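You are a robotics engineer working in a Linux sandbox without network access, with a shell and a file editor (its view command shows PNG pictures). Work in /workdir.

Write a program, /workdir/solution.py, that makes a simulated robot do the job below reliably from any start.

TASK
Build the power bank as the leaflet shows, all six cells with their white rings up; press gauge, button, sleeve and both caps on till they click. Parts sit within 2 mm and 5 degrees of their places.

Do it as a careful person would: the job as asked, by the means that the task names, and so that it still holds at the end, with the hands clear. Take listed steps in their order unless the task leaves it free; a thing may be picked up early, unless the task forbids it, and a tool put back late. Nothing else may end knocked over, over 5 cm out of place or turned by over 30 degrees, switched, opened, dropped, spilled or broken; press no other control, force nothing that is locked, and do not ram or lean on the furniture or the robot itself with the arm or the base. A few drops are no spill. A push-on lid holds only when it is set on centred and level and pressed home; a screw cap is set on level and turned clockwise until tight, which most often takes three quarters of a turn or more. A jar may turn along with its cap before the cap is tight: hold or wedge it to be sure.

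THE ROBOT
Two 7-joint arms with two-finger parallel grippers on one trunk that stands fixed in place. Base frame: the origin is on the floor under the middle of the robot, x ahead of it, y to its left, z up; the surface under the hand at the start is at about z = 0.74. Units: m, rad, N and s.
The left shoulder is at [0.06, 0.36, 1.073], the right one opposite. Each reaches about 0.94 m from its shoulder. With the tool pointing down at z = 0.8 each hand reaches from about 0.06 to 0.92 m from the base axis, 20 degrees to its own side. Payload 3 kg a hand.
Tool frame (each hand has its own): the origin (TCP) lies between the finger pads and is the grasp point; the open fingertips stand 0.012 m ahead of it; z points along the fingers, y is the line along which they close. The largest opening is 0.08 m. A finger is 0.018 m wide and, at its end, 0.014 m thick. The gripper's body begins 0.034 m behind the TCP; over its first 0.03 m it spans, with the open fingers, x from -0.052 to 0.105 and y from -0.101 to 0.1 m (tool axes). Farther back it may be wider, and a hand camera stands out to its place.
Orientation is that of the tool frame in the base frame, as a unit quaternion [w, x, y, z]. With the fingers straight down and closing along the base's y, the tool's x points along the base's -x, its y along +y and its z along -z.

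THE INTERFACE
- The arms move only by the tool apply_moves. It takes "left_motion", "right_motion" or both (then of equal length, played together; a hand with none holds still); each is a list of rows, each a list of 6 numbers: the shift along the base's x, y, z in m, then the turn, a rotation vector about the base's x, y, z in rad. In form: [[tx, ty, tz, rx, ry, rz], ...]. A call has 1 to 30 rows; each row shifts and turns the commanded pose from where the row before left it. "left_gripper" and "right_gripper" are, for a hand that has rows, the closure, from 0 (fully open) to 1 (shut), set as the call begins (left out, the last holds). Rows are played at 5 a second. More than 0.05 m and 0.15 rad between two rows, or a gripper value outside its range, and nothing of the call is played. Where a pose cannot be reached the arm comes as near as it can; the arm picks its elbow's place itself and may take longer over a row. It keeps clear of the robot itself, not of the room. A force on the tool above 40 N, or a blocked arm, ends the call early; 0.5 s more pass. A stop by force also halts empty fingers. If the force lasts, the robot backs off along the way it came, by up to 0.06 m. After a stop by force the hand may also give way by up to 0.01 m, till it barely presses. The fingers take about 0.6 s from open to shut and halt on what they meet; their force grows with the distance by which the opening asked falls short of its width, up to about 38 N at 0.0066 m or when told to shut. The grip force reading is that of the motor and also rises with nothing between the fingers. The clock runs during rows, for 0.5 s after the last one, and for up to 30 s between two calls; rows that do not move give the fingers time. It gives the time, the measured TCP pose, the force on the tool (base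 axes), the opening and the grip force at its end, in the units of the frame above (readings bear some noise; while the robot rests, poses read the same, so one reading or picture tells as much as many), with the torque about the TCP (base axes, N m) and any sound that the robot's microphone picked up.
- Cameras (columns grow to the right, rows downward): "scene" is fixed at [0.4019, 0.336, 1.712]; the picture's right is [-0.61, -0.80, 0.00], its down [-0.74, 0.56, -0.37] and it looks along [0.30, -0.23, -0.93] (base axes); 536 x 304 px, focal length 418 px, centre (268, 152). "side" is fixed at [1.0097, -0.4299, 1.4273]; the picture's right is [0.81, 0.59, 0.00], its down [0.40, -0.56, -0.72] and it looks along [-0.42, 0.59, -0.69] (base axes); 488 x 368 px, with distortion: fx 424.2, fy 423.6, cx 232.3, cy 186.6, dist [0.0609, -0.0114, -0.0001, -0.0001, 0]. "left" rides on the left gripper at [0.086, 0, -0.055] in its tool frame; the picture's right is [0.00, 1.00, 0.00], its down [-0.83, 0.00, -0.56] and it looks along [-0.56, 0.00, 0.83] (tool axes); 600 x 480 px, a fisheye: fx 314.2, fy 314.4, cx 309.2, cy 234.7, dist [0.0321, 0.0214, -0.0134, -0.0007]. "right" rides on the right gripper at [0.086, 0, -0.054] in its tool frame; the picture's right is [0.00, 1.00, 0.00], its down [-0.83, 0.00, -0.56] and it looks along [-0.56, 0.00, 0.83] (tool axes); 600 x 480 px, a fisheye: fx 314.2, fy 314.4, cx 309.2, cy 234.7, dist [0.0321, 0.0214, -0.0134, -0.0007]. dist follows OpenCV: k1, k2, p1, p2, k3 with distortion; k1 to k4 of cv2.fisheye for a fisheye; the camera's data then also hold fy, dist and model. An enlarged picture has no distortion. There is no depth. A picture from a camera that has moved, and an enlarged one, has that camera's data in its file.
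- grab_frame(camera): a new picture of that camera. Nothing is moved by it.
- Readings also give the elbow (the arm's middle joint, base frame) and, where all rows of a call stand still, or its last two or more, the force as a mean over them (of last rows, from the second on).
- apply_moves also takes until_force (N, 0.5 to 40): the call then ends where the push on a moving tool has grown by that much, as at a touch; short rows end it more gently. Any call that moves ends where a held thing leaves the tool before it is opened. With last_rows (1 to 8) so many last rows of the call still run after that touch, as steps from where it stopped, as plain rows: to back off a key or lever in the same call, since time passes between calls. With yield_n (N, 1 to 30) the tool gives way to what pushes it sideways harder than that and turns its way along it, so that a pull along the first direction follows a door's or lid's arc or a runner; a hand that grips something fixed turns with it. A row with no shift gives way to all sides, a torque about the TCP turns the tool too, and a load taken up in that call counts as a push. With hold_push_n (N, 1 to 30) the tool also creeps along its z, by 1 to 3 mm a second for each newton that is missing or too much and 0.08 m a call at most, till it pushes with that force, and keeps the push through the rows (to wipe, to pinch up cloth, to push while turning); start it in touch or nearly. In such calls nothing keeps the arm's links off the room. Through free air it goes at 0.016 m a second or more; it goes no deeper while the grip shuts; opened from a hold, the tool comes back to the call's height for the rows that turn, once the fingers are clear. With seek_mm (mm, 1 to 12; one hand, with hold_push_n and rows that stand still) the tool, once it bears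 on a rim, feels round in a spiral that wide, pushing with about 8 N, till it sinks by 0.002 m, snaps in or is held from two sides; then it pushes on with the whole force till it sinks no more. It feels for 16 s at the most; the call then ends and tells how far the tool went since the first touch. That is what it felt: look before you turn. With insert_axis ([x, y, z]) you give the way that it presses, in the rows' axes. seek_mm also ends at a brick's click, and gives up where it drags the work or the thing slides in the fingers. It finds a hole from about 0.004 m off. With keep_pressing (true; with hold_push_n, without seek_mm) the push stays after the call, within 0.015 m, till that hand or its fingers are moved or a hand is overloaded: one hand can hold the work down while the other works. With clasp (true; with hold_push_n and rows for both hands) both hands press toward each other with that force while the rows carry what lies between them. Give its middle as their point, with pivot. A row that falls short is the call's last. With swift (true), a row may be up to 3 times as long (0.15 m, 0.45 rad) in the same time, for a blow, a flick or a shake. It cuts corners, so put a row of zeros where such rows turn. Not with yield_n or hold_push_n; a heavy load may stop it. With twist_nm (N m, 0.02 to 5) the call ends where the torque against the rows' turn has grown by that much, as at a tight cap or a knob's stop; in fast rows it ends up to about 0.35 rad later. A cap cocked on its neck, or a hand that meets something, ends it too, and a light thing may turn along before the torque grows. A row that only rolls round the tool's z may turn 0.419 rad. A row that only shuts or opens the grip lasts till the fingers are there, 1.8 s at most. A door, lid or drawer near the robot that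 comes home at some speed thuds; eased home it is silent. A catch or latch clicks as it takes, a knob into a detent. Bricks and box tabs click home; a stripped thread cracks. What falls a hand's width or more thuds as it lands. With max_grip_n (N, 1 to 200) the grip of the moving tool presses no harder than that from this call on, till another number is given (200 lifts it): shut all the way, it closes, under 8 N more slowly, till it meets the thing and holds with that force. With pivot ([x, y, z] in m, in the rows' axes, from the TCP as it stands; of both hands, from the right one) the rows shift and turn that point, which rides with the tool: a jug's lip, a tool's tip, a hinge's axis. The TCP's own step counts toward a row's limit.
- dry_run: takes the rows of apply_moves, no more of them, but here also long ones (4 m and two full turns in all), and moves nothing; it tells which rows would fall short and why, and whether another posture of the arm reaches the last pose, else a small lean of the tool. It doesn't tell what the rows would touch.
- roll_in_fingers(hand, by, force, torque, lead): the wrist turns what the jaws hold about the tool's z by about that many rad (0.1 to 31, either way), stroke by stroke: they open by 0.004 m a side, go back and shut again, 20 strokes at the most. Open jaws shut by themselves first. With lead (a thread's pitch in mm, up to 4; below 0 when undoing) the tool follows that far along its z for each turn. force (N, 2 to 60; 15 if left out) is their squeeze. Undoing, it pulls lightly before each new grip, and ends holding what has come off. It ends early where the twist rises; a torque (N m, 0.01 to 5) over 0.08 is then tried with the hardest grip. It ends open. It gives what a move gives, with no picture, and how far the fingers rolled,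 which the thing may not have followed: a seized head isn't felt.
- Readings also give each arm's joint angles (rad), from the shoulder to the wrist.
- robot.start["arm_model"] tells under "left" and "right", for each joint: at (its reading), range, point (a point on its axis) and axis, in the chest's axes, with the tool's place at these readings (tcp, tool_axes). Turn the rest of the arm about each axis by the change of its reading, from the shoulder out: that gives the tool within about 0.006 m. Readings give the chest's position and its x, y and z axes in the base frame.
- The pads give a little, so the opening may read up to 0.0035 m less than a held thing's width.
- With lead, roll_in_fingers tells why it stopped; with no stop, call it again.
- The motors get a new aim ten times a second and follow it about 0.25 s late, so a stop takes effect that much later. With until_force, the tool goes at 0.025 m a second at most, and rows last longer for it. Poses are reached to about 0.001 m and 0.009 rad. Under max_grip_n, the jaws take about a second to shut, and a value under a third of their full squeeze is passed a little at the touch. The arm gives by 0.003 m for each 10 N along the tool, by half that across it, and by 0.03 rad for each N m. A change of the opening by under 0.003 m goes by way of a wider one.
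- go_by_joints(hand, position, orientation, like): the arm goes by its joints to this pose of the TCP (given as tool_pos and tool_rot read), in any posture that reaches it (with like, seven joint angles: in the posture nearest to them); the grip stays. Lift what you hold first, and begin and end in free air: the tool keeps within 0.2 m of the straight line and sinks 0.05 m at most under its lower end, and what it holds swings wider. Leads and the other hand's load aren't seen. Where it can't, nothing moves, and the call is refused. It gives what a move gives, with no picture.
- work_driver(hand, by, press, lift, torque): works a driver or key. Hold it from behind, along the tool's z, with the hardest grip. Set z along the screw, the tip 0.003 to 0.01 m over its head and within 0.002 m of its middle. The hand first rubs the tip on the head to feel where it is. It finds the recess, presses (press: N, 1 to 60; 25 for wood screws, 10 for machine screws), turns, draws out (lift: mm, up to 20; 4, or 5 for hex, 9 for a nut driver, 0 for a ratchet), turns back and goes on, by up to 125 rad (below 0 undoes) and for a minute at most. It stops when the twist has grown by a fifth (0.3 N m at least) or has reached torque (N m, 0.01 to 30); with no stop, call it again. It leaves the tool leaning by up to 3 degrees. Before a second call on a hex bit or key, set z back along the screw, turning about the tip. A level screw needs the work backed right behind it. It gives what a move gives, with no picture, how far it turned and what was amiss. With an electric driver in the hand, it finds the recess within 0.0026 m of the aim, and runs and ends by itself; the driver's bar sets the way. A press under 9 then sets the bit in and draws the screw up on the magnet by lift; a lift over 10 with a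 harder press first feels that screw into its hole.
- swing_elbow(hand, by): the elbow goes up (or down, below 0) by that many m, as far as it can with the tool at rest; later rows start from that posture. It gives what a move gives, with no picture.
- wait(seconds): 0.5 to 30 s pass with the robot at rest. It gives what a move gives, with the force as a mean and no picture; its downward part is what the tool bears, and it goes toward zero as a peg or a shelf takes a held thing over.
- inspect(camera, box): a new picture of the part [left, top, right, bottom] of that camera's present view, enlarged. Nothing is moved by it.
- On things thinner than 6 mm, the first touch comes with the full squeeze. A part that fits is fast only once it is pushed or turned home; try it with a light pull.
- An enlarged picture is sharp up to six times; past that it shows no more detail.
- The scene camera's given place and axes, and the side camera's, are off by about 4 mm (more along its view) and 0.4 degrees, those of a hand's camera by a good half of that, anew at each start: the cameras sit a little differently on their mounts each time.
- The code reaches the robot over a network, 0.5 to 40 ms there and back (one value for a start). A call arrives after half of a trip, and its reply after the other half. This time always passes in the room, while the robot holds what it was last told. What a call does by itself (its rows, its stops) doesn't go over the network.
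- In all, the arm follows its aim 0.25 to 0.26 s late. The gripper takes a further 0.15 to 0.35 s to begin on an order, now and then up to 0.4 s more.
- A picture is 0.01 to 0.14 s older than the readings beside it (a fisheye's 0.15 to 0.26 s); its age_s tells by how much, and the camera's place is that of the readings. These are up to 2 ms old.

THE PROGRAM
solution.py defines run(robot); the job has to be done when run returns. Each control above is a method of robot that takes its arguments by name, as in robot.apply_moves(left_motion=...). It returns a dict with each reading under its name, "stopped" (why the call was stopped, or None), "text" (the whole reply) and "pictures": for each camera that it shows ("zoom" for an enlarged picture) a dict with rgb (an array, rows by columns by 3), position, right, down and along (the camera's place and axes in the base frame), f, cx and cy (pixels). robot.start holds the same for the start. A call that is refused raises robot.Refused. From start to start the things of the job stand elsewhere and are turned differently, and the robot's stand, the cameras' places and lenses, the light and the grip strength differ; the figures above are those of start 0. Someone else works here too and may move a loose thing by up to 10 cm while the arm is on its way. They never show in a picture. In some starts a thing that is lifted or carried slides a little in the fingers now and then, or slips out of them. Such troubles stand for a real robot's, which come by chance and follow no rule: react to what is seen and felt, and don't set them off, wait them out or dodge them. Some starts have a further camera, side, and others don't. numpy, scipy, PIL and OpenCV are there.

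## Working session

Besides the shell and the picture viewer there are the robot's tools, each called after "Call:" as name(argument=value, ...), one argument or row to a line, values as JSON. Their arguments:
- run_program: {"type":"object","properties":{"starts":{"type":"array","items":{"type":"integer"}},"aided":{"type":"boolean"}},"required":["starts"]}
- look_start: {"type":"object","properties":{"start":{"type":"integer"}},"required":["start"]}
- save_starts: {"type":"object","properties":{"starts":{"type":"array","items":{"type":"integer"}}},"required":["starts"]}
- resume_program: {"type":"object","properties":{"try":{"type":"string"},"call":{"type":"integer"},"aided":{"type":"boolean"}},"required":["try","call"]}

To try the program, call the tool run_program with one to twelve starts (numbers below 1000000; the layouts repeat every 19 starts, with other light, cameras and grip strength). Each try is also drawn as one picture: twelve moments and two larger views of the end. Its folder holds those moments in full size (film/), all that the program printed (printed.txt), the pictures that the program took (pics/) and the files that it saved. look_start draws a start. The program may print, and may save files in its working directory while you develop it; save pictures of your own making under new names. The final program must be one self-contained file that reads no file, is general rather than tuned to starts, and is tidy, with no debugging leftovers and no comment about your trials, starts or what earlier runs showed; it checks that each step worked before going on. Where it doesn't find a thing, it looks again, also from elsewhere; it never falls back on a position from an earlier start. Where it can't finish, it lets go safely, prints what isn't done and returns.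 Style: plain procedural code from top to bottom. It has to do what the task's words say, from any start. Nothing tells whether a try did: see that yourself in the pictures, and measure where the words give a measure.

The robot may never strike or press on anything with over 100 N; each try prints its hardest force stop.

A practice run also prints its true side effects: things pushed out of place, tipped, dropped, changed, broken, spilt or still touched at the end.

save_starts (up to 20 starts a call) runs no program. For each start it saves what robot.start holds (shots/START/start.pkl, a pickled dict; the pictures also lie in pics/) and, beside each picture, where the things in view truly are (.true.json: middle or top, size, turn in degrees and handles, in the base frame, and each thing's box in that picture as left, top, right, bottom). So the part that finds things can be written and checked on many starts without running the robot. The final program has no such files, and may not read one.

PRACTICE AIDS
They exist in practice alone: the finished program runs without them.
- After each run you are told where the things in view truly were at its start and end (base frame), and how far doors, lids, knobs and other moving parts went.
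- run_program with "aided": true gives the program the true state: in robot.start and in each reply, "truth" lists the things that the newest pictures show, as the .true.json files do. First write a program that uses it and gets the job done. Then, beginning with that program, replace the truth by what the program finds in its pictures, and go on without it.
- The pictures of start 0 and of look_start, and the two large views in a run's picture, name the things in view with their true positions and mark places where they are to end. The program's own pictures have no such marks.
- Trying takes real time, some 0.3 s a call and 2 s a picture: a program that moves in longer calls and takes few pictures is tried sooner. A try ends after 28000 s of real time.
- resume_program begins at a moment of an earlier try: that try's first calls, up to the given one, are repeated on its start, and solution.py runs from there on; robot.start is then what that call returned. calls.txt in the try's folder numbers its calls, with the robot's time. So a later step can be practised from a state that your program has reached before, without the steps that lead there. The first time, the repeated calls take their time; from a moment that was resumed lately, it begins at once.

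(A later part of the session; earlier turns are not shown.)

Call:
run_program(
  starts=[19000,19002,19013,19006,19015,19016,19003,19005,19008,19011,19017,19010],
)

```text
start 19000: the program ran to its end; ended at 1017 s after 731 calls; force stops 0; side effects: none; picture: runs/045_start19000/film.png
truly, at the start (base frame, m): case foot middle [0.766, 0.156, 0.745], turned -105.0 degrees; green contact board middle [0.785, 0.255, 0.755], turned -90.0 degrees; grey cell spacer middle [0.662, 0.203, 0.75], turned 123.0 degrees; red cell spacer middle [0.839, 0.408, 0.753], turned -96.0 degrees; round cell middle [0.836, 0.164, 0.772], turned 121.0 degrees; round cell middle [0.804, 0.336, 0.777], turned 125.0 degrees; round cell middle [0.867, 0.334, 0.769], turned 69.0 degrees; round cell middle [0.678, 0.477, 0.772], turned -52.0 degrees; round cell middle [0.618, 0.431, 0.777], turned 89.0 degrees; round cell middle [0.636, 0.134, 0.772], turned -62.0 degrees; yellow contact board middle [0.625, 0.052, 0.755], turned -90.0 degrees; blue power board middle [0.587, -0.125, 0.751], turned 158.0 degrees; charge gauge middle [0.742, -0.187, 0.745], turned -71.0 degrees; orange button middle [0.687, -0.184, 0.745], turned 44.0 degrees; case sleeve middle [0.816, 0.068, 0.784], turned 4.0 degrees; top cap middle [0.832, -0.111, 0.748], turned 77.0 degrees
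truly, at the end (base frame, m): case foot middle [0.671, -0.087, 0.75], turned -120.0 degrees; green contact board middle [0.671, -0.087, 0.75], turned 59.0 degrees; grey cell spacer middle [0.671, -0.087, 0.756], turned 60.0 degrees; red cell spacer middle [0.671, -0.087, 0.817], turned -120.0 degrees; round cell middle [0.695, -0.089, 0.784], turned -32.0 degrees; round cell middle [0.666, -0.096, 0.784], turned 7.0 degrees; round cell middle [0.676, -0.078, 0.784], turned 86.0 degrees; round cell middle [0.659, -0.067, 0.784], turned -133.0 degrees; round cell middle [0.684, -0.106, 0.784], turned 58.0 degrees; round cell middle [0.648, -0.085, 0.784], turned -76.0 degrees; yellow contact board middle [0.671, -0.087, 0.819], turned -120.0 degrees; blue power board middle [0.671, -0.087, 0.826], turned 60.0 degrees; charge gauge middle [0.671, -0.087, 0.826], turned -121.0 degrees; orange button middle [0.691, -0.099, 0.829], turned -109.0 degrees; case sleeve middle [0.671, -0.087, 0.789], turned 59.0 degrees; top cap middle [0.671, -0.087, 0.829], turned 59.0 degrees
The foot is in place.
The green is in place.
The grey is in place.
The cell is in place.
The cell is in place.
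The cell is in place.
The cell is in place.
The cell is in place.
The cell is in place.
The red is in place.
The yellow is in place.
The blue is in place.
The gauge is in place.
The button is in place.
The sleeve is in place.
The top cap is in place.
The dust cap is in place.
The power bank is built.

start 19002: the program ran to its end; ended at 1540 s after 1147 calls; force stops 0; side effects: none; picture: runs/045_start19002/film.png
truly, at the start (base frame, m): case foot middle [0.779, 0.15, 0.745], turned -85.0 degrees; green contact board middle [0.785, 0.255, 0.755], turned -90.0 degrees; grey cell spacer middle [0.785, 0.332, 0.751], turned -90.0 degrees; red cell spacer middle [0.771, 0.42, 0.753], turned -137.0 degrees; round cell middle [0.693, 0.125, 0.772], turned -117.0 degrees; round cell middle [0.616, 0.478, 0.772], turned 15.0 degrees; round cell middle [0.87, 0.287, 0.77], turned -89.0 degrees; round cell middle [0.583, 0.226, 0.777], turned -101.0 degrees; round cell middle [0.795, 0.492, 0.772], turned 33.0 degrees; round cell middle [0.655, 0.334, 0.777], turned -95.0 degrees; yellow contact board middle [0.635, 0.045, 0.755], turned -90.0 degrees; blue power board middle [0.717, 0.229, 0.751], turned -1.0 degrees; charge gauge middle [0.838, -0.106, 0.75], turned 170.0 degrees; orange button middle [0.566, -0.016, 0.745], turned 91.0 degrees; case sleeve middle [0.734, -0.015, 0.785], turned -32.0 degrees; top cap middle [0.704, -0.201, 0.744], turned -78.0 degrees
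truly, at the end (base frame, m): case foot middle [0.644, -0.094, 0.75], turned -16.0 degrees; green contact board middle [0.644, -0.095, 0.75], turned 164.0 degrees; grey cell spacer middle [0.644, -0.094, 0.756], turned 164.0 degrees; red cell spacer middle [0.643, -0.094, 0.817], turned 164.0 degrees; round cell middle [0.659, -0.077, 0.784], turned -71.0 degrees; round cell middle [0.639, -0.071, 0.784], turned -98.0 degrees; round cell middle [0.653, -0.097, 0.784], turned -64.0 degrees; round cell middle [0.633, -0.091, 0.784], turned -109.0 degrees; round cell middle [0.648, -0.117, 0.784], turned -44.0 degrees; round cell middle [0.628, -0.111, 0.784], turned 154.0 degrees; yellow contact board middle [0.643, -0.094, 0.819], turned 164.0 degrees; blue power board middle [0.644, -0.094, 0.826], turned -16.0 degrees; charge gauge middle [0.644, -0.094, 0.827], turned -15.0 degrees; orange button middle [0.637, -0.116, 0.83], turned 1.0 degrees; case sleeve middle [0.644, -0.094, 0.789], turned 164.0 degrees; top cap middle [0.643, -0.094, 0.829], turned -16.0 degrees
The foot is in place.
The green is in place.
The grey is in place.
The cell is in place.
The cell is in place.
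The cell is in place.
The cell is in place.
The cell is in place.
The cell is in place.
The red is in place.
Trouble with the yellow: the yellow is not between the fingers.
The yellow is in place.
The blue is in place.
Trouble with the gauge: the gauge is not between the fingers.
Trouble with the gauge: the gauge is not between the fingers.
The gauge is in place.
Trouble with the button: the button doesn't sit right.
The button is in place.
Trouble with the sleeve: the sleeve is not between the fingers.
The sleeve is in place.
The top cap is in place.
The dust cap is in place.
The power bank is built.

start 19013: the program ran to its end; ended at 1829 s after 1370 calls; force stops 0; side effects: none; picture: runs/045_start19013/film.png
truly, at the start (base frame, m): case foot middle [0.784, 0.164, 0.745], turned 78.0 degrees; green contact board middle [0.785, 0.255, 0.755], turned -90.0 degrees; grey cell spacer middle [0.628, 0.146, 0.746], turned 157.0 degrees; red cell spacer middle [0.626, 0.493, 0.748], turned -58.0 degrees; round cell middle [0.562, 0.227, 0.772], turned -21.0 degrees; round cell middle [0.701, 0.44, 0.777], turned 11.0 degrees; round cell middle [0.696, 0.132, 0.772], turned -12.0 degrees; round cell middle [0.867, 0.282, 0.769], turned -12.0 degrees; round cell middle [0.834, 0.351, 0.777], turned 10.0 degrees; round cell middle [0.778, 0.307, 0.777], turned -116.0 degrees; yellow contact board middle [0.635, 0.045, 0.755], turned -90.0 degrees; blue power board middle [0.679, -0.076, 0.756], turned 179.0 degrees; charge gauge middle [0.569, -0.138, 0.748], turned 179.0 degrees; orange button middle [0.564, 0.043, 0.745], turned 133.0 degrees; case sleeve middle [0.829, 0.011, 0.785], turned -176.0 degrees; top cap middle [0.727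, 0.062, 0.749], turned -180.0 degrees
truly, at the end (base frame, m): case foot middle [0.782, 0.149, 0.745], turned 75.0 degrees; green contact board middle [0.783, 0.15, 0.745], turned 75.0 degrees; grey cell spacer middle [0.782, 0.149, 0.751], turned 75.0 degrees; red cell spacer middle [0.782, 0.149, 0.812], turned -105.0 degrees; round cell middle [0.765, 0.164, 0.779], turned -27.0 degrees; round cell middle [0.785, 0.16, 0.779], turned -101.0 degrees; round cell middle [0.805, 0.154, 0.779], turned -2.0 degrees; round cell middle [0.759, 0.144, 0.779], turned 86.0 degrees; round cell middle [0.8, 0.134, 0.779], turned -45.0 degrees; round cell middle [0.779, 0.139, 0.779], turned 131.0 degrees; yellow contact board middle [0.782, 0.149, 0.814], turned 75.0 degrees; blue power board middle [0.782, 0.149, 0.821], turned 75.0 degrees; charge gauge middle [0.782, 0.149, 0.821], turned -105.0 degrees; orange button middle [0.805, 0.143, 0.824], turned 118.0 degrees; case sleeve middle [0.782, 0.149, 0.784], turned 75.0 degrees; top cap middle [0.782, 0.149, 0.824], turned 75.0 degrees
The foot is in place.
Trouble with the green: the green is not between the fingers.
The green is in place.
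The grey is in place.
The cell is in place.
The cell is in place.
The cell is in place.
The cell is in place.
The cell is in place.
The cell is in place.
The red is in place.
Trouble with the yellow: the yellow is not between the fingers.
Trouble with the yellow: the left arm fell short.
Trouble with the yellow: the left arm fell short.
Trouble with the yellow: the fingers missed the yellow.
The yellow is in place.
The blue is in place.
The gauge is in place.
The button is in place.
The sleeve is in place.
Trouble with the top cap: the top cap is not between the fingers.
The top cap is in place.
Trouble with the dust cap: the dust cap is not where it was.
Trouble with the dust cap: the dust cap is not between the fingers.
The dust cap is in place.
The power bank is built.

start 19006: the program ran to its end; ended at 1246 s after 901 calls; force stops 0; side effects: none; picture: runs/045_start19006/film.png
truly, at the start (base frame, m): case foot middle [0.758, 0.145, 0.745], turned -113.0 degrees; green contact board middle [0.785, 0.255, 0.755], turned -90.0 degrees; grey cell spacer middle [0.785, 0.332, 0.751], turned -90.0 degrees; red cell spacer middle [0.807, 0.436, 0.753], turned 77.0 degrees; round cell middle [0.553, 0.367, 0.772], turned -81.0 degrees; round cell middle [0.683, 0.503, 0.772], turned -15.0 degrees; round cell middle [0.615, 0.168, 0.772], turned -178.0 degrees; round cell middle [0.683, 0.119, 0.772], turned -121.0 degrees; round cell middle [0.715, 0.485, 0.749], turned 174.0 degrees; round cell middle [0.723, 0.345, 0.777], turned 140.0 degrees; yellow contact board middle [0.635, 0.045, 0.755], turned -90.0 degrees; blue power board middle [0.635, 0.033, 0.761], turned 18.0 degrees; charge gauge middle [0.856, -0.005, 0.746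], turned 66.0 degrees; orange button middle [0.571, -0.076, 0.745], turned -115.0 degrees; case sleeve middle [0.862, -0.16, 0.783], turned 76.0 degrees; top cap middle [0.759, -0.04, 0.749], turned -141.0 degrees
truly, at the end (base frame, m): case foot middle [0.68, -0.093, 0.75], turned -120.0 degrees; green contact board middle [0.68, -0.093, 0.75], turned -120.0 degrees; grey cell spacer middle [0.68, -0.093, 0.756], turned 60.0 degrees; red cell spacer middle [0.68, -0.093, 0.817], turned 59.0 degrees; round cell middle [0.675, -0.102, 0.784], turned 160.0 degrees; round cell middle [0.686, -0.084, 0.784], turned -146.0 degrees; round cell middle [0.693, -0.112, 0.784], turned 116.0 degrees; round cell middle [0.668, -0.073, 0.784], turned 179.0 degrees; round cell middle [0.657, -0.091, 0.784], turned 168.0 degrees; round cell middle [0.703, -0.095, 0.784], turned 151.0 degrees; yellow contact board middle [0.68, -0.092, 0.819], turned -121.0 degrees; blue power board middle [0.68, -0.092, 0.826], turned 59.0 degrees; charge gauge middle [0.68, -0.092, 0.826], turned 59.0 degrees; orange button middle [0.7, -0.104, 0.829], turned 177.0 degrees; case sleeve middle [0.68, -0.093, 0.789], turned 60.0 degrees; top cap middle [0.68, -0.093, 0.829], turned 60.0 degrees
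The foot is in place.
The green is in place.
The grey is in place.
The cell is in place.
The cell is in place.
The cell is in place.
The cell is in place.
The cell is in place.
The cell is in place.
The red is in place.
Trouble with the yellow: the blue is not between the fingers.
The yellow is in place.
The blue is in place.
Trouble with the gauge: the left arm fell short.
The gauge is in place.
The button is in place.
The sleeve is in place.
The top cap is in place.
The dust cap is in place.
The power bank is built.

start 19015: the program ran to its end; ended at 1263 s after 961 calls; force stops 0; side effects: none; picture: runs/045_start19015/film.png
truly, at the start (base frame, m): case foot middle [0.634, 0.142, 0.745], turned 11.0 degrees; green contact board middle [0.785, 0.255, 0.755], turned -90.0 degrees; grey cell spacer middle [0.734, 0.502, 0.746], turned -153.0 degrees; red cell spacer middle [0.834, 0.436, 0.753], turned 76.0 degrees; round cell middle [0.709, 0.184, 0.749], turned -148.0 degrees; round cell middle [0.57, 0.345, 0.772], turned 151.0 degrees; round cell middle [0.712, 0.391, 0.777], turned 92.0 degrees; round cell middle [0.902, 0.441, 0.772], turned 125.0 degrees; round cell middle [0.586, 0.225, 0.777], turned -96.0 degrees; round cell middle [0.78, 0.17, 0.772], turned -26.0 degrees; yellow contact board middle [0.635, 0.045, 0.755], turned -90.0 degrees; blue power board middle [0.672, 0.125, 0.754], turned -90.0 degrees; charge gauge middle [0.766, -0.178, 0.745], turned -141.0 degrees; orange button middle [0.689, -0.1, 0.75], turned 10.0 degrees; case sleeve middle [0.799, 0.075, 0.785], turned 179.0 degrees; top cap middle [0.677, -0.203, 0.744], turned -98.0 degrees
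truly, at the end (base frame, m): case foot middle [0.639, 0.158, 0.745], turned 74.0 degrees; green contact board middle [0.639, 0.158, 0.745], turned -106.0 degrees; grey cell spacer middle [0.639, 0.158, 0.751], turned -106.0 degrees; red cell spacer middle [0.635, 0.165, 0.82], turned 74.0 degrees; round cell middle [0.662, 0.162, 0.779], turned 157.0 degrees; round cell middle [0.656, 0.143, 0.779], turned 145.0 degrees; round cell middle [0.636, 0.148, 0.779], turned -20.0 degrees; round cell middle [0.62, 0.176, 0.78], turned 30.0 degrees; round cell middle [0.616, 0.154, 0.779], turned -90.0 degrees; round cell middle [0.642, 0.168, 0.779], turned -118.0 degrees; yellow contact board middle [0.634, 0.166, 0.822], turned 74.0 degrees; blue power board middle [0.633, 0.168, 0.828], turned -106.0 degrees; charge gauge middle [0.633, 0.168, 0.829], turned -107.0 degrees; orange button middle [0.611, 0.174, 0.827], turned -23.0 degrees; case sleeve middle [0.611, -0.094, 0.785], turned -179.0 degrees; top cap middle [0.677, -0.203, 0.744], turned -98.0 degrees
The foot is in place.
The green is in place.
The grey is in place.
The cell is in place.
The cell is in place.
The cell is in place.
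The cell is in place.
The cell is in place.
The cell is in place.
The red is in place.
The yellow is in place.
The blue is in place.
The gauge is in place.
The button is in place.
Trouble with the sleeve: the sleeve is not where it was.
Trouble with the sleeve: the power bank is not where it was.
Trouble with the sleeve: the power bank is not where it was.
Trouble with the sleeve: the power bank is not where it was.
Trouble with the sleeve: the power bank is not where it was.
Trouble with the sleeve: the power bank is not where it was.
Trouble with the sleeve: the power bank is not where it was.
Not done: sleeve, top cap, dust cap.

start 19016: the program ran to its end; ended at 1316 s after 956 calls; force stops 0; side effects: none; picture: runs/045_start19016/film.png
truly, at the start (base frame, m): case foot middle [0.803, 0.163, 0.745], turned 69.0 degrees; green contact board middle [0.785, 0.255, 0.755], turned -90.0 degrees; grey cell spacer middle [0.744, 0.508, 0.746], turned -170.0 degrees; red cell spacer middle [0.921, 0.437, 0.748], turned 150.0 degrees; round cell middle [0.71, 0.33, 0.777], turned -21.0 degrees; round cell middle [0.624, 0.362, 0.777], turned -29.0 degrees; round cell middle [0.873, 0.376, 0.749], turned 109.0 degrees; round cell middle [0.829, 0.31, 0.777], turned -16.0 degrees; round cell middle [0.727, 0.389, 0.777], turned 104.0 degrees; round cell middle [0.664, 0.237, 0.777], turned 146.0 degrees; yellow contact board middle [0.635, 0.045, 0.755], turned -90.0 degrees; blue power board middle [0.75, 0.068, 0.757], turned -88.0 degrees; charge gauge middle [0.722, -0.199, 0.745], turned 87.0 degrees; orange button middle [0.562, 0.028, 0.745], turned 146.0 degrees; case sleeve middle [0.666, 0.159, 0.78], turned 80.0 degrees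; top cap middle [0.739, 0.025, 0.749], turned -144.0 degrees
truly, at the end (base frame, m): case foot middle [0.685, -0.095, 0.75], turned 60.0 degrees; green contact board middle [0.685, -0.095, 0.75], turned -119.0 degrees; grey cell spacer middle [0.685, -0.095, 0.756], turned 60.0 degrees; red cell spacer middle [0.686, -0.095, 0.817], turned -120.0 degrees; round cell middle [0.681, -0.104, 0.784], turned -136.0 degrees; round cell middle [0.673, -0.075, 0.784], turned -55.0 degrees; round cell middle [0.662, -0.094, 0.784], turned -155.0 degrees; round cell middle [0.699, -0.114, 0.784], turned -86.0 degrees; round cell middle [0.709, -0.096, 0.784], turned 73.0 degrees; round cell middle [0.691, -0.086, 0.784], turned 37.0 degrees; yellow contact board middle [0.686, -0.095, 0.819], turned -120.0 degrees; blue power board middle [0.686, -0.095, 0.826], turned 60.0 degrees; charge gauge middle [0.686, -0.095, 0.826], turned 60.0 degrees; orange button middle [0.706, -0.107, 0.829], turned 134.0 degrees; case sleeve middle [0.685, -0.095, 0.789], turned 60.0 degrees; top cap middle [0.685, -0.095, 0.829], turned 60.0 degrees
The foot is in place.
The green is in place.
The grey is in place.
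The cell is in place.
The cell is in place.
The cell is in place.
The cell is in place.
The cell is in place.
The cell is in place.
Trouble with the red: the red is not between the fingers.
The red is in place.
The yellow is in place.
The blue is in place.
The gauge is in place.
Trouble with the button: the button is not between the fingers.
The button is in place.
The sleeve is in place.
The top cap is in place.
The dust cap is in place.
The power bank is built.

start 19003: the program ran to its end; ended at 1185 s after 836 calls; force stops 0; side effects: none; picture: runs/045_start19003/film.png
truly, at the start (base frame, m): case foot middle [0.797, 0.149, 0.745], turned -100.0 degrees; green contact board middle [0.785, 0.255, 0.755], turned -90.0 degrees; grey cell spacer middle [0.762, 0.465, 0.749], turned -174.0 degrees; red cell spacer middle [0.585, 0.481, 0.751], turned -146.0 degrees; round cell middle [0.684, 0.154, 0.772], turned -135.0 degrees; round cell middle [0.557, 0.239, 0.772], turned 45.0 degrees; round cell middle [0.883, 0.452, 0.772], turned -125.0 degrees; round cell middle [0.606, 0.198, 0.772], turned -43.0 degrees; round cell middle [0.553, 0.34, 0.772], turned -92.0 degrees; round cell middle [0.707, 0.495, 0.772], turned -25.0 degrees; yellow contact board middle [0.635, 0.045, 0.755], turned -90.0 degrees; blue power board middle [0.788, -0.124, 0.76], turned 125.0 degrees; charge gauge middle [0.724, -0.155, 0.748], turned 47.0 degrees; orange button middle [0.55, -0.044, 0.745], turned 123.0 degrees; case sleeve middle [0.612, 0.128, 0.78], turned 176.0 degrees; top cap middle [0.62, -0.111, 0.749], turned 125.0 degrees
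truly, at the end (base frame, m): case foot middle [0.73, -0.045, 0.75], turned -120.0 degrees; green contact board middle [0.73, -0.045, 0.75], turned -120.0 degrees; grey cell spacer middle [0.73, -0.045, 0.756], turned 60.0 degrees; red cell spacer middle [0.73, -0.045, 0.817], turned -120.0 degrees; round cell middle [0.743, -0.065, 0.784], turned -73.0 degrees; round cell middle [0.724, -0.055, 0.784], turned -66.0 degrees; round cell middle [0.707, -0.044, 0.784], turned -129.0 degrees; round cell middle [0.753, -0.047, 0.784], turned -157.0 degrees; round cell middle [0.717, -0.026, 0.784], turned -125.0 degrees; round cell middle [0.735, -0.037, 0.784], turned -156.0 degrees; yellow contact board middle [0.73, -0.045, 0.819], turned -120.0 degrees; blue power board middle [0.73, -0.045, 0.826], turned 60.0 degrees; charge gauge middle [0.73, -0.045, 0.826], turned 60.0 degrees; orange button middle [0.75, -0.057, 0.829], turned 61.0 degrees; case sleeve middle [0.73, -0.045, 0.789], turned 60.0 degrees; top cap middle [0.73, -0.045, 0.829], turned 60.0 degrees
The foot is in place.
The green is in place.
The grey is in place.
The cell is in place.
The cell is in place.
Trouble with the cell: the cell is not between the fingers.
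The cell is in place.
The cell is in place.
The cell is in place.
The cell is in place.
The red is in place.
The yellow is in place.
The blue is in place.
The gauge is in place.
The button is in place.
The sleeve is in place.
The top cap is in place.
Trouble with the dust cap: the dust cap has slid in the fingers.
The dust cap is in place.
The power bank is built.

start 19005: the program ran to its end; ended at 1099 s after 804 calls; force stops 0; side effects: none; picture: runs/045_start19005/film.png
truly, at the start (base frame, m): case foot middle [0.684, 0.165, 0.745], turned -75.0 degrees; green contact board middle [0.785, 0.255, 0.755], turned -90.0 degrees; grey cell spacer middle [0.754, 0.349, 0.751], turned 39.0 degrees; red cell spacer middle [0.845, 0.41, 0.752], turned 0.0 degrees; round cell middle [0.808, 0.116, 0.772], turned 37.0 degrees; round cell middle [0.64, 0.265, 0.777], turned 51.0 degrees; round cell middle [0.606, 0.164, 0.772], turned -166.0 degrees; round cell middle [0.72, 0.25, 0.777], turned -23.0 degrees; round cell middle [0.794, 0.175, 0.772], turned -61.0 degrees; round cell middle [0.73, 0.473, 0.772], turned -17.0 degrees; yellow contact board middle [0.636, 0.045, 0.755], turned -90.0 degrees; blue power board middle [0.582, 0.068, 0.756], turned -130.0 degrees; charge gauge middle [0.692, 0.105, 0.745], turned 166.0 degrees; orange button middle [0.596, -0.2, 0.745], turned 11.0 degrees; case sleeve middle [0.787, -0.176, 0.783], turned 86.0 degrees; top cap middle [0.765, -0.035, 0.749], turned -123.0 degrees
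truly, at the end (base frame, m): case foot middle [0.681, -0.094, 0.75], turned -60.0 degrees; green contact board middle [0.682, -0.094, 0.75], turned -60.0 degrees; grey cell spacer middle [0.681, -0.094, 0.756], turned -60.0 degrees; red cell spacer middle [0.681, -0.094, 0.817], turned -60.0 degrees; round cell middle [0.668, -0.113, 0.784], turned -46.0 degrees; round cell middle [0.658, -0.095, 0.784], turned 98.0 degrees; round cell middle [0.676, -0.085, 0.784], turned 148.0 degrees; round cell middle [0.694, -0.074, 0.784], turned 18.0 degrees; round cell middle [0.705, -0.092, 0.784], turned -57.0 degrees; round cell middle [0.687, -0.103, 0.784], turned -87.0 degrees; yellow contact board middle [0.681, -0.094, 0.819], turned -62.0 degrees; blue power board middle [0.681, -0.094, 0.826], turned 122.0 degrees; charge gauge middle [0.681, -0.094, 0.827], turned -58.0 degrees; orange button middle [0.701, -0.082, 0.829], turned 31.0 degrees; case sleeve middle [0.681, -0.094, 0.789], turned 121.0 degrees; top cap middle [0.681, -0.094, 0.829], turned 120.0 degrees
The foot is in place.
The green is in place.
The grey is in place.
The cell is in place.
The cell is in place.
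The cell is in place.
The cell is in place.
The cell is in place.
The cell is in place.
The red is in place.
The yellow is in place.
The blue is in place.
The gauge is in place.
The button is in place.
The sleeve is in place.
The top cap is in place.
The dust cap is in place.
The power bank is built.

start 19008: the program ran to its end; ended at 1803 s after 1322 calls; force stops 0; side effects: none; picture: runs/045_start19008/film.png
truly, at the start (base frame, m): case foot middle [0.806, 0.15, 0.745], turned 109.0 degrees; green contact board middle [0.785, 0.255, 0.755], turned -90.0 degrees; grey cell spacer middle [0.737, 0.323, 0.751], turned -85.0 degrees; red cell spacer middle [0.79, 0.519, 0.748], turned 9.0 degrees; round cell middle [0.669, 0.435, 0.777], turned 19.0 degrees; round cell middle [0.721, 0.228, 0.777], turned 61.0 degrees; round cell middle [0.787, 0.399, 0.777], turned -69.0 degrees; round cell middle [0.696, 0.189, 0.772], turned -97.0 degrees; round cell middle [0.627, 0.51, 0.772], turned 19.0 degrees; round cell middle [0.574, 0.14, 0.772], turned -155.0 degrees; yellow contact board middle [0.622, 0.04, 0.755], turned -88.0 degrees; blue power board middle [0.64, 0.143, 0.746], turned -167.0 degrees; charge gauge middle [0.594, -0.213, 0.745], turned -62.0 degrees; orange button middle [0.584, 0.181, 0.745], turned 123.0 degrees; case sleeve middle [0.751, -0.214, 0.78], turned 75.0 degrees; top cap middle [0.701, -0.086, 0.749], turned -35.0 degrees
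truly, at the end (base frame, m): case foot middle [0.617, -0.108, 0.75], turned 16.0 degrees; green contact board middle [0.618, -0.109, 0.75], turned 16.0 degrees; grey cell spacer middle [0.617, -0.108, 0.756], turned -164.0 degrees; red cell spacer middle [0.618, -0.108, 0.817], turned -164.0 degrees; round cell middle [0.613, -0.131, 0.784], turned 139.0 degrees; round cell middle [0.622, -0.085, 0.784], turned 3.0 degrees; round cell middle [0.608, -0.11, 0.784], turned -50.0 degrees; round cell middle [0.602, -0.09, 0.784], turned -104.0 degrees; round cell middle [0.627, -0.105, 0.784], turned 24.0 degrees; round cell middle [0.634, -0.125, 0.784], turned 156.0 degrees; yellow contact board middle [0.618, -0.107, 0.819], turned 16.0 degrees; blue power board middle [0.618, -0.108, 0.826], turned -164.0 degrees; charge gauge middle [0.618, -0.108, 0.827], turned 15.0 degrees; orange button middle [0.611, -0.086, 0.829], turned 63.0 degrees; case sleeve middle [0.617, -0.108, 0.789], turned -164.0 degrees; top cap middle [0.617, -0.108, 0.829], turned -164.0 degrees
The foot is in place.
The green is in place.
Trouble with the grey: something is in the way of the grey.
While clearing the hands: the grey is not between the fingers.
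The grey is in place.
The cell is in place.
The cell is in place.
The cell is in place.
Trouble with the cell: the cell is not between the fingers.
The cell is in place.
The cell is in place.
The cell is in place.
The red is in place.
The yellow is in place.
Trouble with the blue: the blue is not between the fingers.
Trouble with the blue: the fingers missed the blue.
Trouble with the blue: there is no way to take the blue.
Trouble with the blue: there is no way to take the blue.
Trouble with the blue: there is no way to take the blue.
The blue is in place.
The gauge is in place.
The button is in place.
The sleeve is in place.
Trouble with the top cap: the top cap is not between the fingers.
The top cap is in place.
The dust cap is in place.
The power bank is built.

start 19011: the program ran to its end; ended at 1139 s after 856 calls; force stops 0; side effects: none; picture: runs/045_start19011/film.png
truly, at the start (base frame, m): case foot middle [0.71, 0.161, 0.745], turned 49.0 degrees; green contact board middle [0.784, 0.269, 0.755], turned -91.0 degrees; grey cell spacer middle [0.6, 0.465, 0.75], turned -29.0 degrees; red cell spacer middle [0.831, 0.426, 0.753], turned -112.0 degrees; round cell middle [0.693, 0.457, 0.777], turned 60.0 degrees; round cell middle [0.55, 0.297, 0.772], turned 177.0 degrees; round cell middle [0.646, 0.361, 0.777], turned -115.0 degrees; round cell middle [0.794, 0.52, 0.772], turned 87.0 degrees; round cell middle [0.678, 0.246, 0.777], turned -104.0 degrees; round cell middle [0.753, 0.368, 0.777], turned 118.0 degrees; yellow contact board middle [0.635, 0.045, 0.755], turned -90.0 degrees; blue power board middle [0.611, 0.199, 0.749], turned -148.0 degrees; charge gauge middle [0.753, -0.194, 0.745], turned -45.0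 degrees; orange button middle [0.759, -0.135, 0.75], turned -108.0 degrees; case sleeve middle [0.756, -0.059, 0.785], turned -76.0 degrees; top cap middle [0.78, 0.04, 0.749], turned -90.0 degrees
truly, at the end (base frame, m): case foot middle [0.691, 0.144, 0.745], turned 60.0 degrees; green contact board middle [0.69, 0.144, 0.745], turned 59.0 degrees; grey cell spacer middle [0.691, 0.144, 0.751], turned 60.0 degrees; red cell spacer middle [0.691, 0.144, 0.812], turned -121.0 degrees; round cell middle [0.678, 0.164, 0.779], turned 26.0 degrees; round cell middle [0.696, 0.153, 0.779], turned -114.0 degrees; round cell middle [0.704, 0.124, 0.779], turned 175.0 degrees; round cell middle [0.667, 0.146, 0.779], turned 90.0 degrees; round cell middle [0.685, 0.135, 0.779], turned -35.0 degrees; round cell middle [0.714, 0.143, 0.779], turned 91.0 degrees; yellow contact board middle [0.691, 0.144, 0.814], turned -120.0 degrees; blue power board middle [0.691, 0.144, 0.821], turned -120.0 degrees; charge gauge middle [0.691, 0.144, 0.821], turned -121.0 degrees; orange button middle [0.671, 0.156, 0.824], turned -175.0 degrees; case sleeve middle [0.691, 0.144, 0.784], turned -120.0 degrees; top cap middle [0.691, 0.144, 0.824], turned -121.0 degrees
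The foot is in place.
Trouble with the green: the green is not between the fingers.
The green is in place.
The grey is in place.
The cell is in place.
The cell is in place.
The cell is in place.
The cell is in place.
The cell is in place.
The cell is in place.
The red is in place.
The yellow is in place.
The blue is in place.
Trouble with the gauge: the gauge has moved.
The gauge is in place.
The button is in place.
The sleeve is in place.
The top cap is in place.
The dust cap is in place.
The power bank is built.

start 19017: the program ran to its end; ended at 1163 s after 862 calls; force stops 0; side effects: none; picture: runs/045_start19017/film.png
truly, at the start (base frame, m): case foot middle [0.731, 0.241, 0.745], turned -91.0 degrees; green contact board middle [0.797, 0.379, 0.755], turned -87.0 degrees; grey cell spacer middle [0.746, 0.549, 0.751], turned 137.0 degrees; red cell spacer middle [0.596, 0.576, 0.751], turned -87.0 degrees; round cell middle [0.666, 0.271, 0.772], turned 4.0 degrees; round cell middle [0.718, 0.338, 0.777], turned -168.0 degrees; round cell middle [0.601, 0.231, 0.772], turned -25.0 degrees; round cell middle [0.654, 0.351, 0.777], turned 108.0 degrees; round cell middle [0.673, 0.621, 0.772], turned -89.0 degrees; round cell middle [0.772, 0.304, 0.772], turned 2.0 degrees; yellow contact board middle [0.635, 0.145, 0.755], turned -90.0 degrees; blue power board middle [0.648, 0.12, 0.761], turned 147.0 degrees; charge gauge middle [0.813, 0.292, 0.745], turned 128.0 degrees; orange button middle [0.669, 0.236, 0.745], turned 127.0 degrees; case sleeve middle [0.593, -0.102, 0.78], turned 139.0 degrees; top cap middle [0.778, -0.104, 0.744], turned -90.0 degrees
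truly, at the end (base frame, m): case foot middle [0.709, 0.014, 0.75], turned -120.0 degrees; green contact board middle [0.709, 0.013, 0.75], turned -120.0 degrees; grey cell spacer middle [0.709, 0.014, 0.756], turned -120.0 degrees; red cell spacer middle [0.709, 0.014, 0.817], turned -120.0 degrees; round cell middle [0.704, 0.004, 0.784], turned 68.0 degrees; round cell middle [0.685, 0.015, 0.784], turned -155.0 degrees; round cell middle [0.722, -0.006, 0.784], turned -82.0 degrees; round cell middle [0.696, 0.033, 0.784], turned 73.0 degrees; round cell middle [0.732, 0.012, 0.784], turned -138.0 degrees; round cell middle [0.714, 0.023, 0.784], turned 66.0 degrees; yellow contact board middle [0.709, 0.014, 0.819], turned -120.0 degrees; blue power board middle [0.709, 0.014, 0.826], turned 59.0 degrees; charge gauge middle [0.709, 0.014, 0.827], turned 59.0 degrees; orange button middle [0.729, 0.002, 0.829], turned 107.0 degrees; case sleeve middle [0.709, 0.014, 0.789], turned 60.0 degrees; top cap middle [0.709, 0.014, 0.829], turned 60.0 degrees
The foot is in place.
The green is in place.
The grey is in place.
The cell is in place.
The cell is in place.
The cell is in place.
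The cell is in place.
The cell is in place.
The cell is in place.
The red is in place.
The yellow is in place.
The blue is in place.
The gauge is in place.
Trouble with the button: the button has slid in the fingers.
While clearing the hands: something is in the way of the button.
While clearing the hands: something is in the way of the button.
While clearing the hands: something is in the way of the button.
The button is in place.
The sleeve is in place.
The top cap is in place.
The dust cap is in place.
The power bank is built.

start 19010: the program ran to its end; ended at 1005 s after 771 calls; force stops 0; side effects: none; picture: runs/045_start19010/film.png
truly, at the start (base frame, m): case foot middle [0.782, 0.205, 0.745], turned -18.0 degrees; green contact board middle [0.785, 0.305, 0.755], turned -90.0 degrees; grey cell spacer middle [0.823, 0.386, 0.751], turned -2.0 degrees; red cell spacer middle [0.688, 0.551, 0.748], turned -113.0 degrees; round cell middle [0.944, 0.486, 0.772], turned 178.0 degrees; round cell middle [0.622, 0.505, 0.772], turned -130.0 degrees; round cell middle [0.571, 0.52, 0.772], turned 135.0 degrees; round cell middle [0.627, 0.188, 0.772], turned 128.0 degrees; round cell middle [0.583, 0.428, 0.777], turned -19.0 degrees; round cell middle [0.642, 0.289, 0.777], turned 163.0 degrees; yellow contact board middle [0.635, 0.095, 0.755], turned -90.0 degrees; blue power board middle [0.604, -0.131, 0.749], turned -50.0 degrees; charge gauge middle [0.691, 0.198, 0.745], turned 81.0 degrees; orange button middle [0.648, -0.119, 0.745], turned 113.0 degrees; case sleeve middle [0.804, 0.062, 0.785], turned 50.0 degrees; top cap middle [0.73, -0.128, 0.746], turned 9.0 degrees
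truly, at the end (base frame, m): case foot middle [0.685, -0.038, 0.75], turned -149.0 degrees; green contact board middle [0.685, -0.039, 0.75], turned -150.0 degrees; grey cell spacer middle [0.685, -0.038, 0.756], turned 31.0 degrees; red cell spacer middle [0.685, -0.038, 0.817], turned -149.0 degrees; round cell middle [0.705, -0.051, 0.784], turned 143.0 degrees; round cell middle [0.676, -0.044, 0.784], turned -116.0 degrees; round cell middle [0.694, -0.033, 0.784], turned 145.0 degrees; round cell middle [0.666, -0.026, 0.784], turned 87.0 degrees; round cell middle [0.687, -0.062, 0.784], turned -81.0 degrees; round cell middle [0.684, -0.015, 0.784], turned 69.0 degrees; yellow contact board middle [0.686, -0.038, 0.819], turned 31.0 degrees; blue power board middle [0.685, -0.038, 0.826], turned -149.0 degrees; charge gauge middle [0.685, -0.038, 0.827], turned 31.0 degrees; orange button middle [0.673, -0.019, 0.83], turned -12.0 degrees; case sleeve middle [0.685, -0.038, 0.789], turned 30.0 degrees; top cap middle [0.685, -0.038, 0.829], turned -150.0 degrees
The foot is in place.
The green is in place.
The grey is in place.
The cell is in place.
The cell is in place.
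The cell is in place.
The cell is in place.
The cell is in place.
The cell is in place.
The red is in place.
The yellow is in place.
The blue is in place.
The gauge is in place.
The button is in place.
The sleeve is in place.
The top cap is in place.
The dust cap is in place.
The power bank is built.
```

```bash
cd /workdir; cat > /tmp/feet.json <<'EOF'
{"19000":[0.671,-0.087,0.75],"19002":[0.644,-0.094,0.75],"19013":[0.782,0.149,0.745],"19006":[0.68,-0.093,0.75],"19015":[0.639,0.158,0.745],"19016":[0.685,-0.095,0.75],"19003":[0.73,-0.045,0.75],"19005":[0.681,-0.094,0.75],"19008":[0.617,-0.108,0.75],"19011":[0.691,0.144,0.745],"19017":[0.709,0.014,0.75],"19010":[0.685,-0.038,0.75]}
EOF
timeout 120 python3 dev/verify.py 045; ls -la pics/v_*.png; cat dev/n18.py; grep -n "def sits_right" -A32 src/p7*
```

```text
-rw-r--r-- 1 agent agent  723751 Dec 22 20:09 pics/v_boards.png
-rw-r--r-- 1 agent agent 1420723 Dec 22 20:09 pics/v_cells.png
-rw-r--r-- 1 agent agent  819361 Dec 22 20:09 pics/v_end.png
# n18.py RUN x y z dist r [maxn] : zoom pictures aimed near a point
import sys
src=open('/workdir/dev/verify.py').read().split("out={k")[0]; exec(src)
r='/workdir/runs/'+sys.argv[1]; x,y,z,d,rad=map(float,sys.argv[2:7])
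ms=[load(f) for f in sorted(glob.glob(r+'/pics/*_zoom.json'),key=lambda f:int(os.path.basename(f).split('_')[0]))]
calls=[int(l.split()[0]) for l in open(r+'/calls.txt') if 'inspect' in l]
lo,hi=map(int,os.environ.get('C','0-9999').split('-')); S=int(os.environ.get('S',240))
L=[]
for n,m in zip(calls,ms):
    if lo<=n<=hi and np.linalg.norm(hit(m,z)-[x,y])<d and m['position'][2]<1.04:
        im=cv2.imread(m['f0']); s=S/max(im.shape[:2]); im=cv2.resize(im,None,fx=s,fy=s,interpolation=cv2.INTER_AREA); o=np.zeros((S,S,3),np.uint8); o[:im.shape[0],:im.shape[1]]=im[:S,:S]
        o=(255*(o/255.)**0.75).astype(np.uint8); cv2.putText(o,str(n),(4,18),0,0.6,(0,255,255),2); L.append(o); print(n,np.round(hit(m,z)*1e3),end='; ')
n=min(len(L),1440//S); L+=[L[0]*0]*(-len(L)%n)
cv2.imwrite('/workdir/pics/m.png',np.vstack([np.hstack(L[i:i+n]) for i in range(0,len(L),n)]))
434:def sits_right(step, plan):
435-    """Looks at a part from two places and tells whether it sits in its seat."""
436-    hand, thing, base = plan["hand"], plan["thing"], member(step["base"])
437-    views = [look(hand, [thing, base])]
438-    go_over(hand, thing, tool(hand), None if reading(hand, "finger_gap") > 5 * MM else 0.04)
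439-    views.append(look(hand, [thing, base]))
440-    thing["pose"], poses = base["pose"] @ plan["seat"], [each["pose"] for each in STATE["stack"]]
441-    STATE["stack"].append(thing)
442-    fit_stack(None, views, (3, 1.5, 0.8), (1.5 * MM, 1.5 * MM, *LEVEL[2:5], 0.03))
443-    STATE["stack"].pop()
444-    goal, free = thing["pose"], dict(thing)
445-    seated_score = refine([thing], views, (1.5, 0.8, 0.6), STATE["things"], STEADY)
446-    free_score = refine([free], views, (7, 4, 1.5, 0.8, 0.6), without(STATE["things"], thing), ASKEW, tries=150)
447-    agree = np.max(corners(free)[:, 2] - corners(thing)[:, 2]) < 1.8 * MM and norm(middle(free) - middle(thing)) < 2 * MM
448-    if seated_score > 0.2 and (seated_score > 0.8 * free_score or agree):
449-        return True
450-    thing["pose"] = free["pose"] if free_score > 0.2 else goal
451-    for each, frame in zip(STATE["stack"], poses):
452-        each["pose"] = frame
453-    fit_stack(None, views, (3, 1.5, 0.8), STEADY)
454-    return False
455-
456-
457-def open_joints():
458-    """How many of the joints in the stack have not snapped together, or have popped apart since."""
459-    return sum(bool(each["step"].get("clicks")) for each in STATE["stack"]) - STATE["snaps"] + STATE["pops"]
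460-
461-
462-def grip_sleeve(hand, tips, yaws, push=0.0, lift=0.0):
463-    """Grips the sleeve with the fingertips at that height (mm); unless it snaps, lifts it so far and pushes it down."""
464-    frame, snaps = over_part(hand, member("sleeve")["pose"], tips, yaws), STATE["snaps"]
465-    above, opening = shifted(frame, (110 - tips) * MM * UP), 0.066 if 90 in yaws else 0.08
466-    travel(hand, above, opening)
```

View /workdir/pics/v_cells.png

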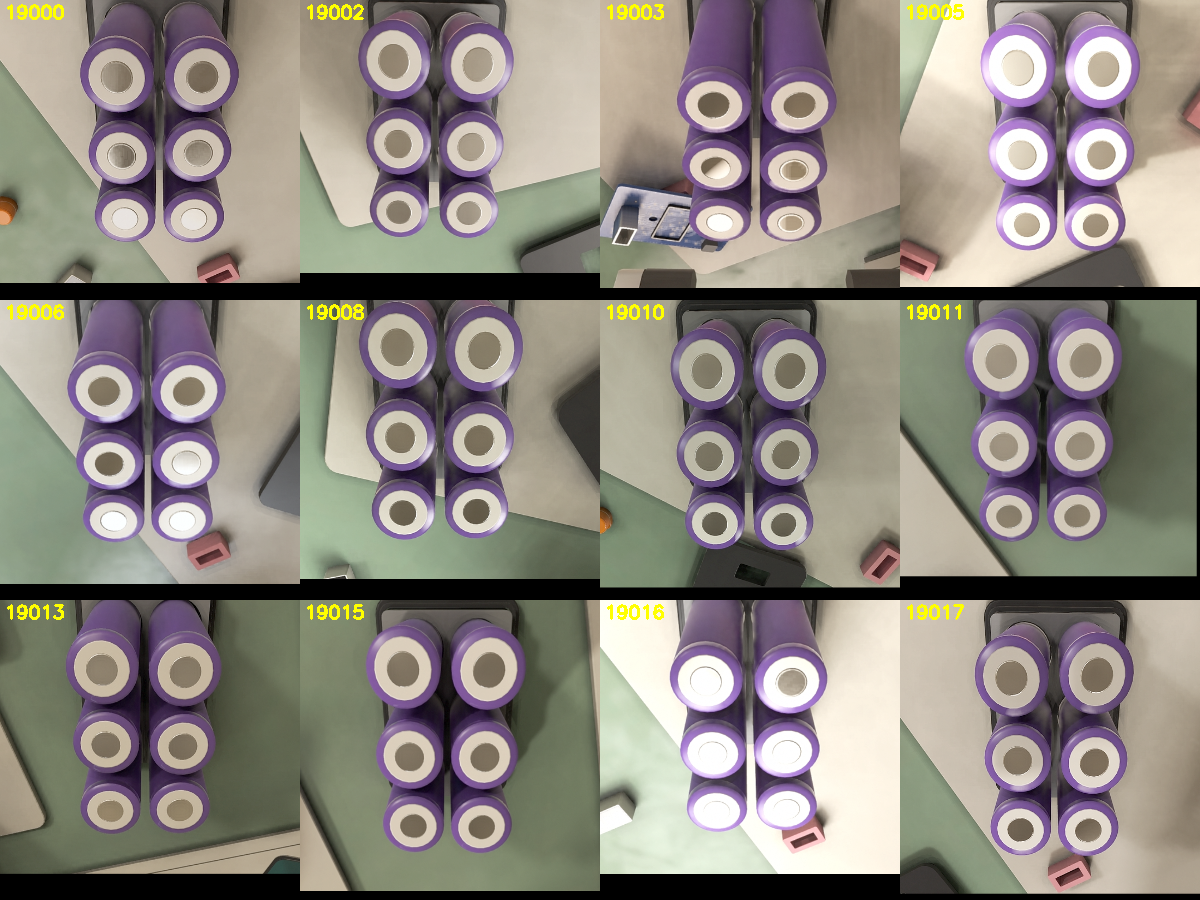

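View /workdir/pics/v_end.png

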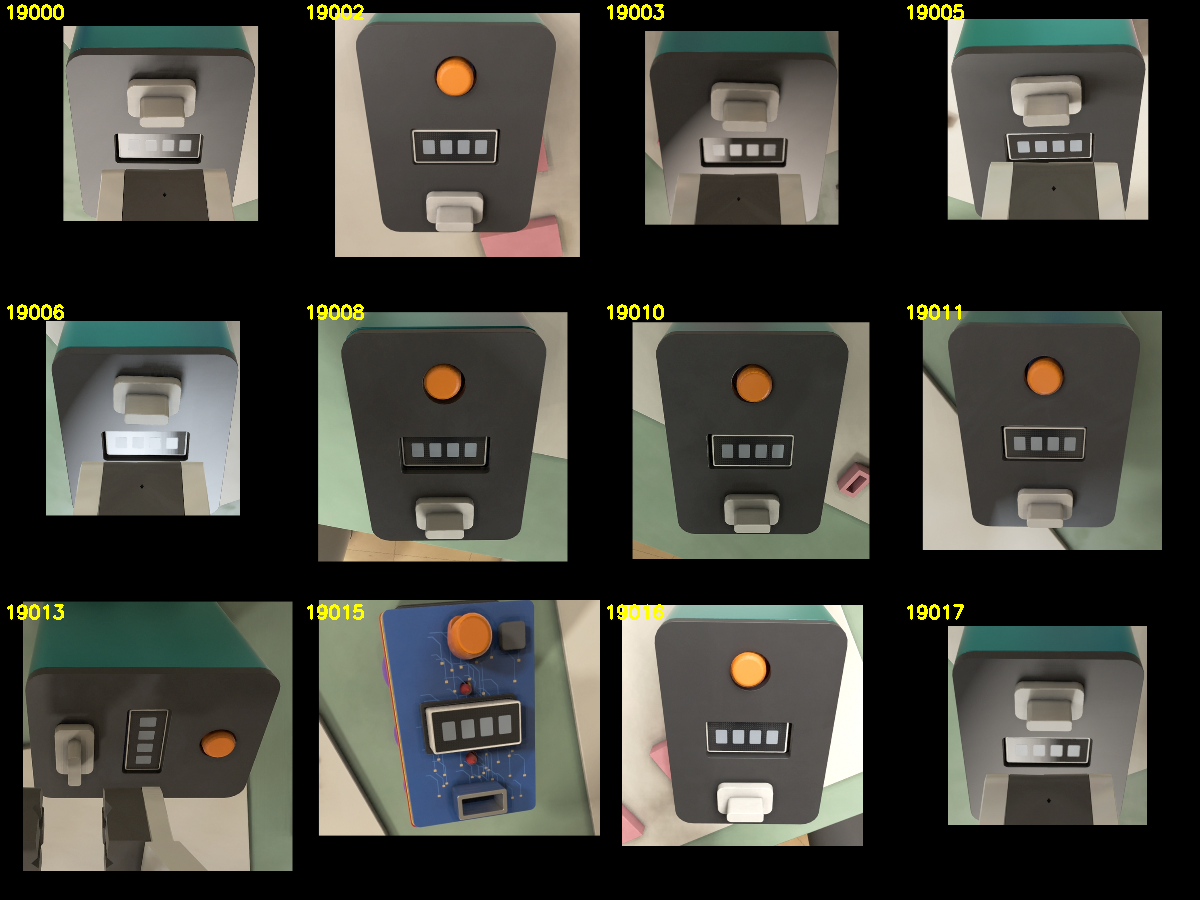

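View /workdir/pics/v_boards.png

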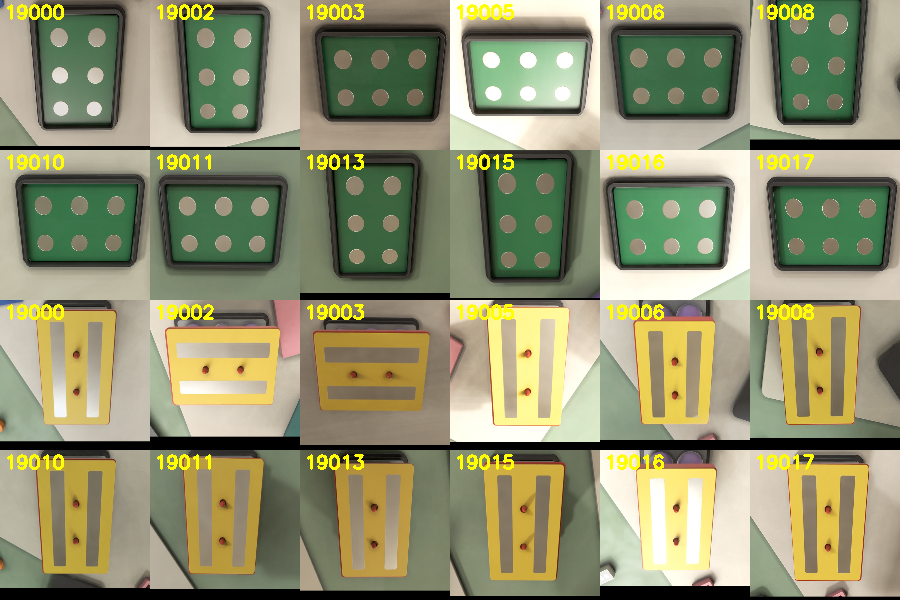

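```bash
cd /workdir; ls runs/045_start19015 runs/045_start19015/film; head -3 runs/045_start19015/calls.txt | cut -c1-250; grep -niE "click|snap|thud|pop|stopp|block" runs/045_start19015/calls.txt | cut -c1-200 | tail -30; C=480-800 S=180 python3 dev/n18.py 045_start19015 0.639 0.158 0.82 0.06 0.05
```

```text
runs/045_start19015:
calls.txt
film
film.png
pics
printed.txt
solution.py

runs/045_start19015/film:
00_0s.png
01_39s.png
02_101s.png
03_145s.png
04_200s.png
05_282s.png
06_442s.png
07_613s.png
08_757s.png
09_890s.png
10_1096s.png
11_1263s.png
1 1.7 s apply_moves
2 1.7 s inspect
3 1.8 s inspect
482 [654. 151.]; 486 [623. 162.]; 491 [617. 163.]; 493 [635. 158.]; 526 [642. 163.]; 541 [634. 142.]; 545 [641. 161.]; 550 [642. 165.]; 553 [641. 160.]; 557 [633. 157.]; 573 [650. 153.]; 577 [640. 156.]; 582 [634. 158.]; 585 [637. 158.]; 591 [628. 161.]; 607 [671. 150.]; 611 [635. 160.]; 616 [635. 160.]; 619 [635. 160.]; 623 [628. 161.]; 638 [650. 156.]; 642 [635. 159.]; 647 [636. 159.]; 650 [636. 159.]; 656 [632. 159.]; 735 [633. 159.]; 779 [633. 159.]; 
```

View /workdir/pics/m.png

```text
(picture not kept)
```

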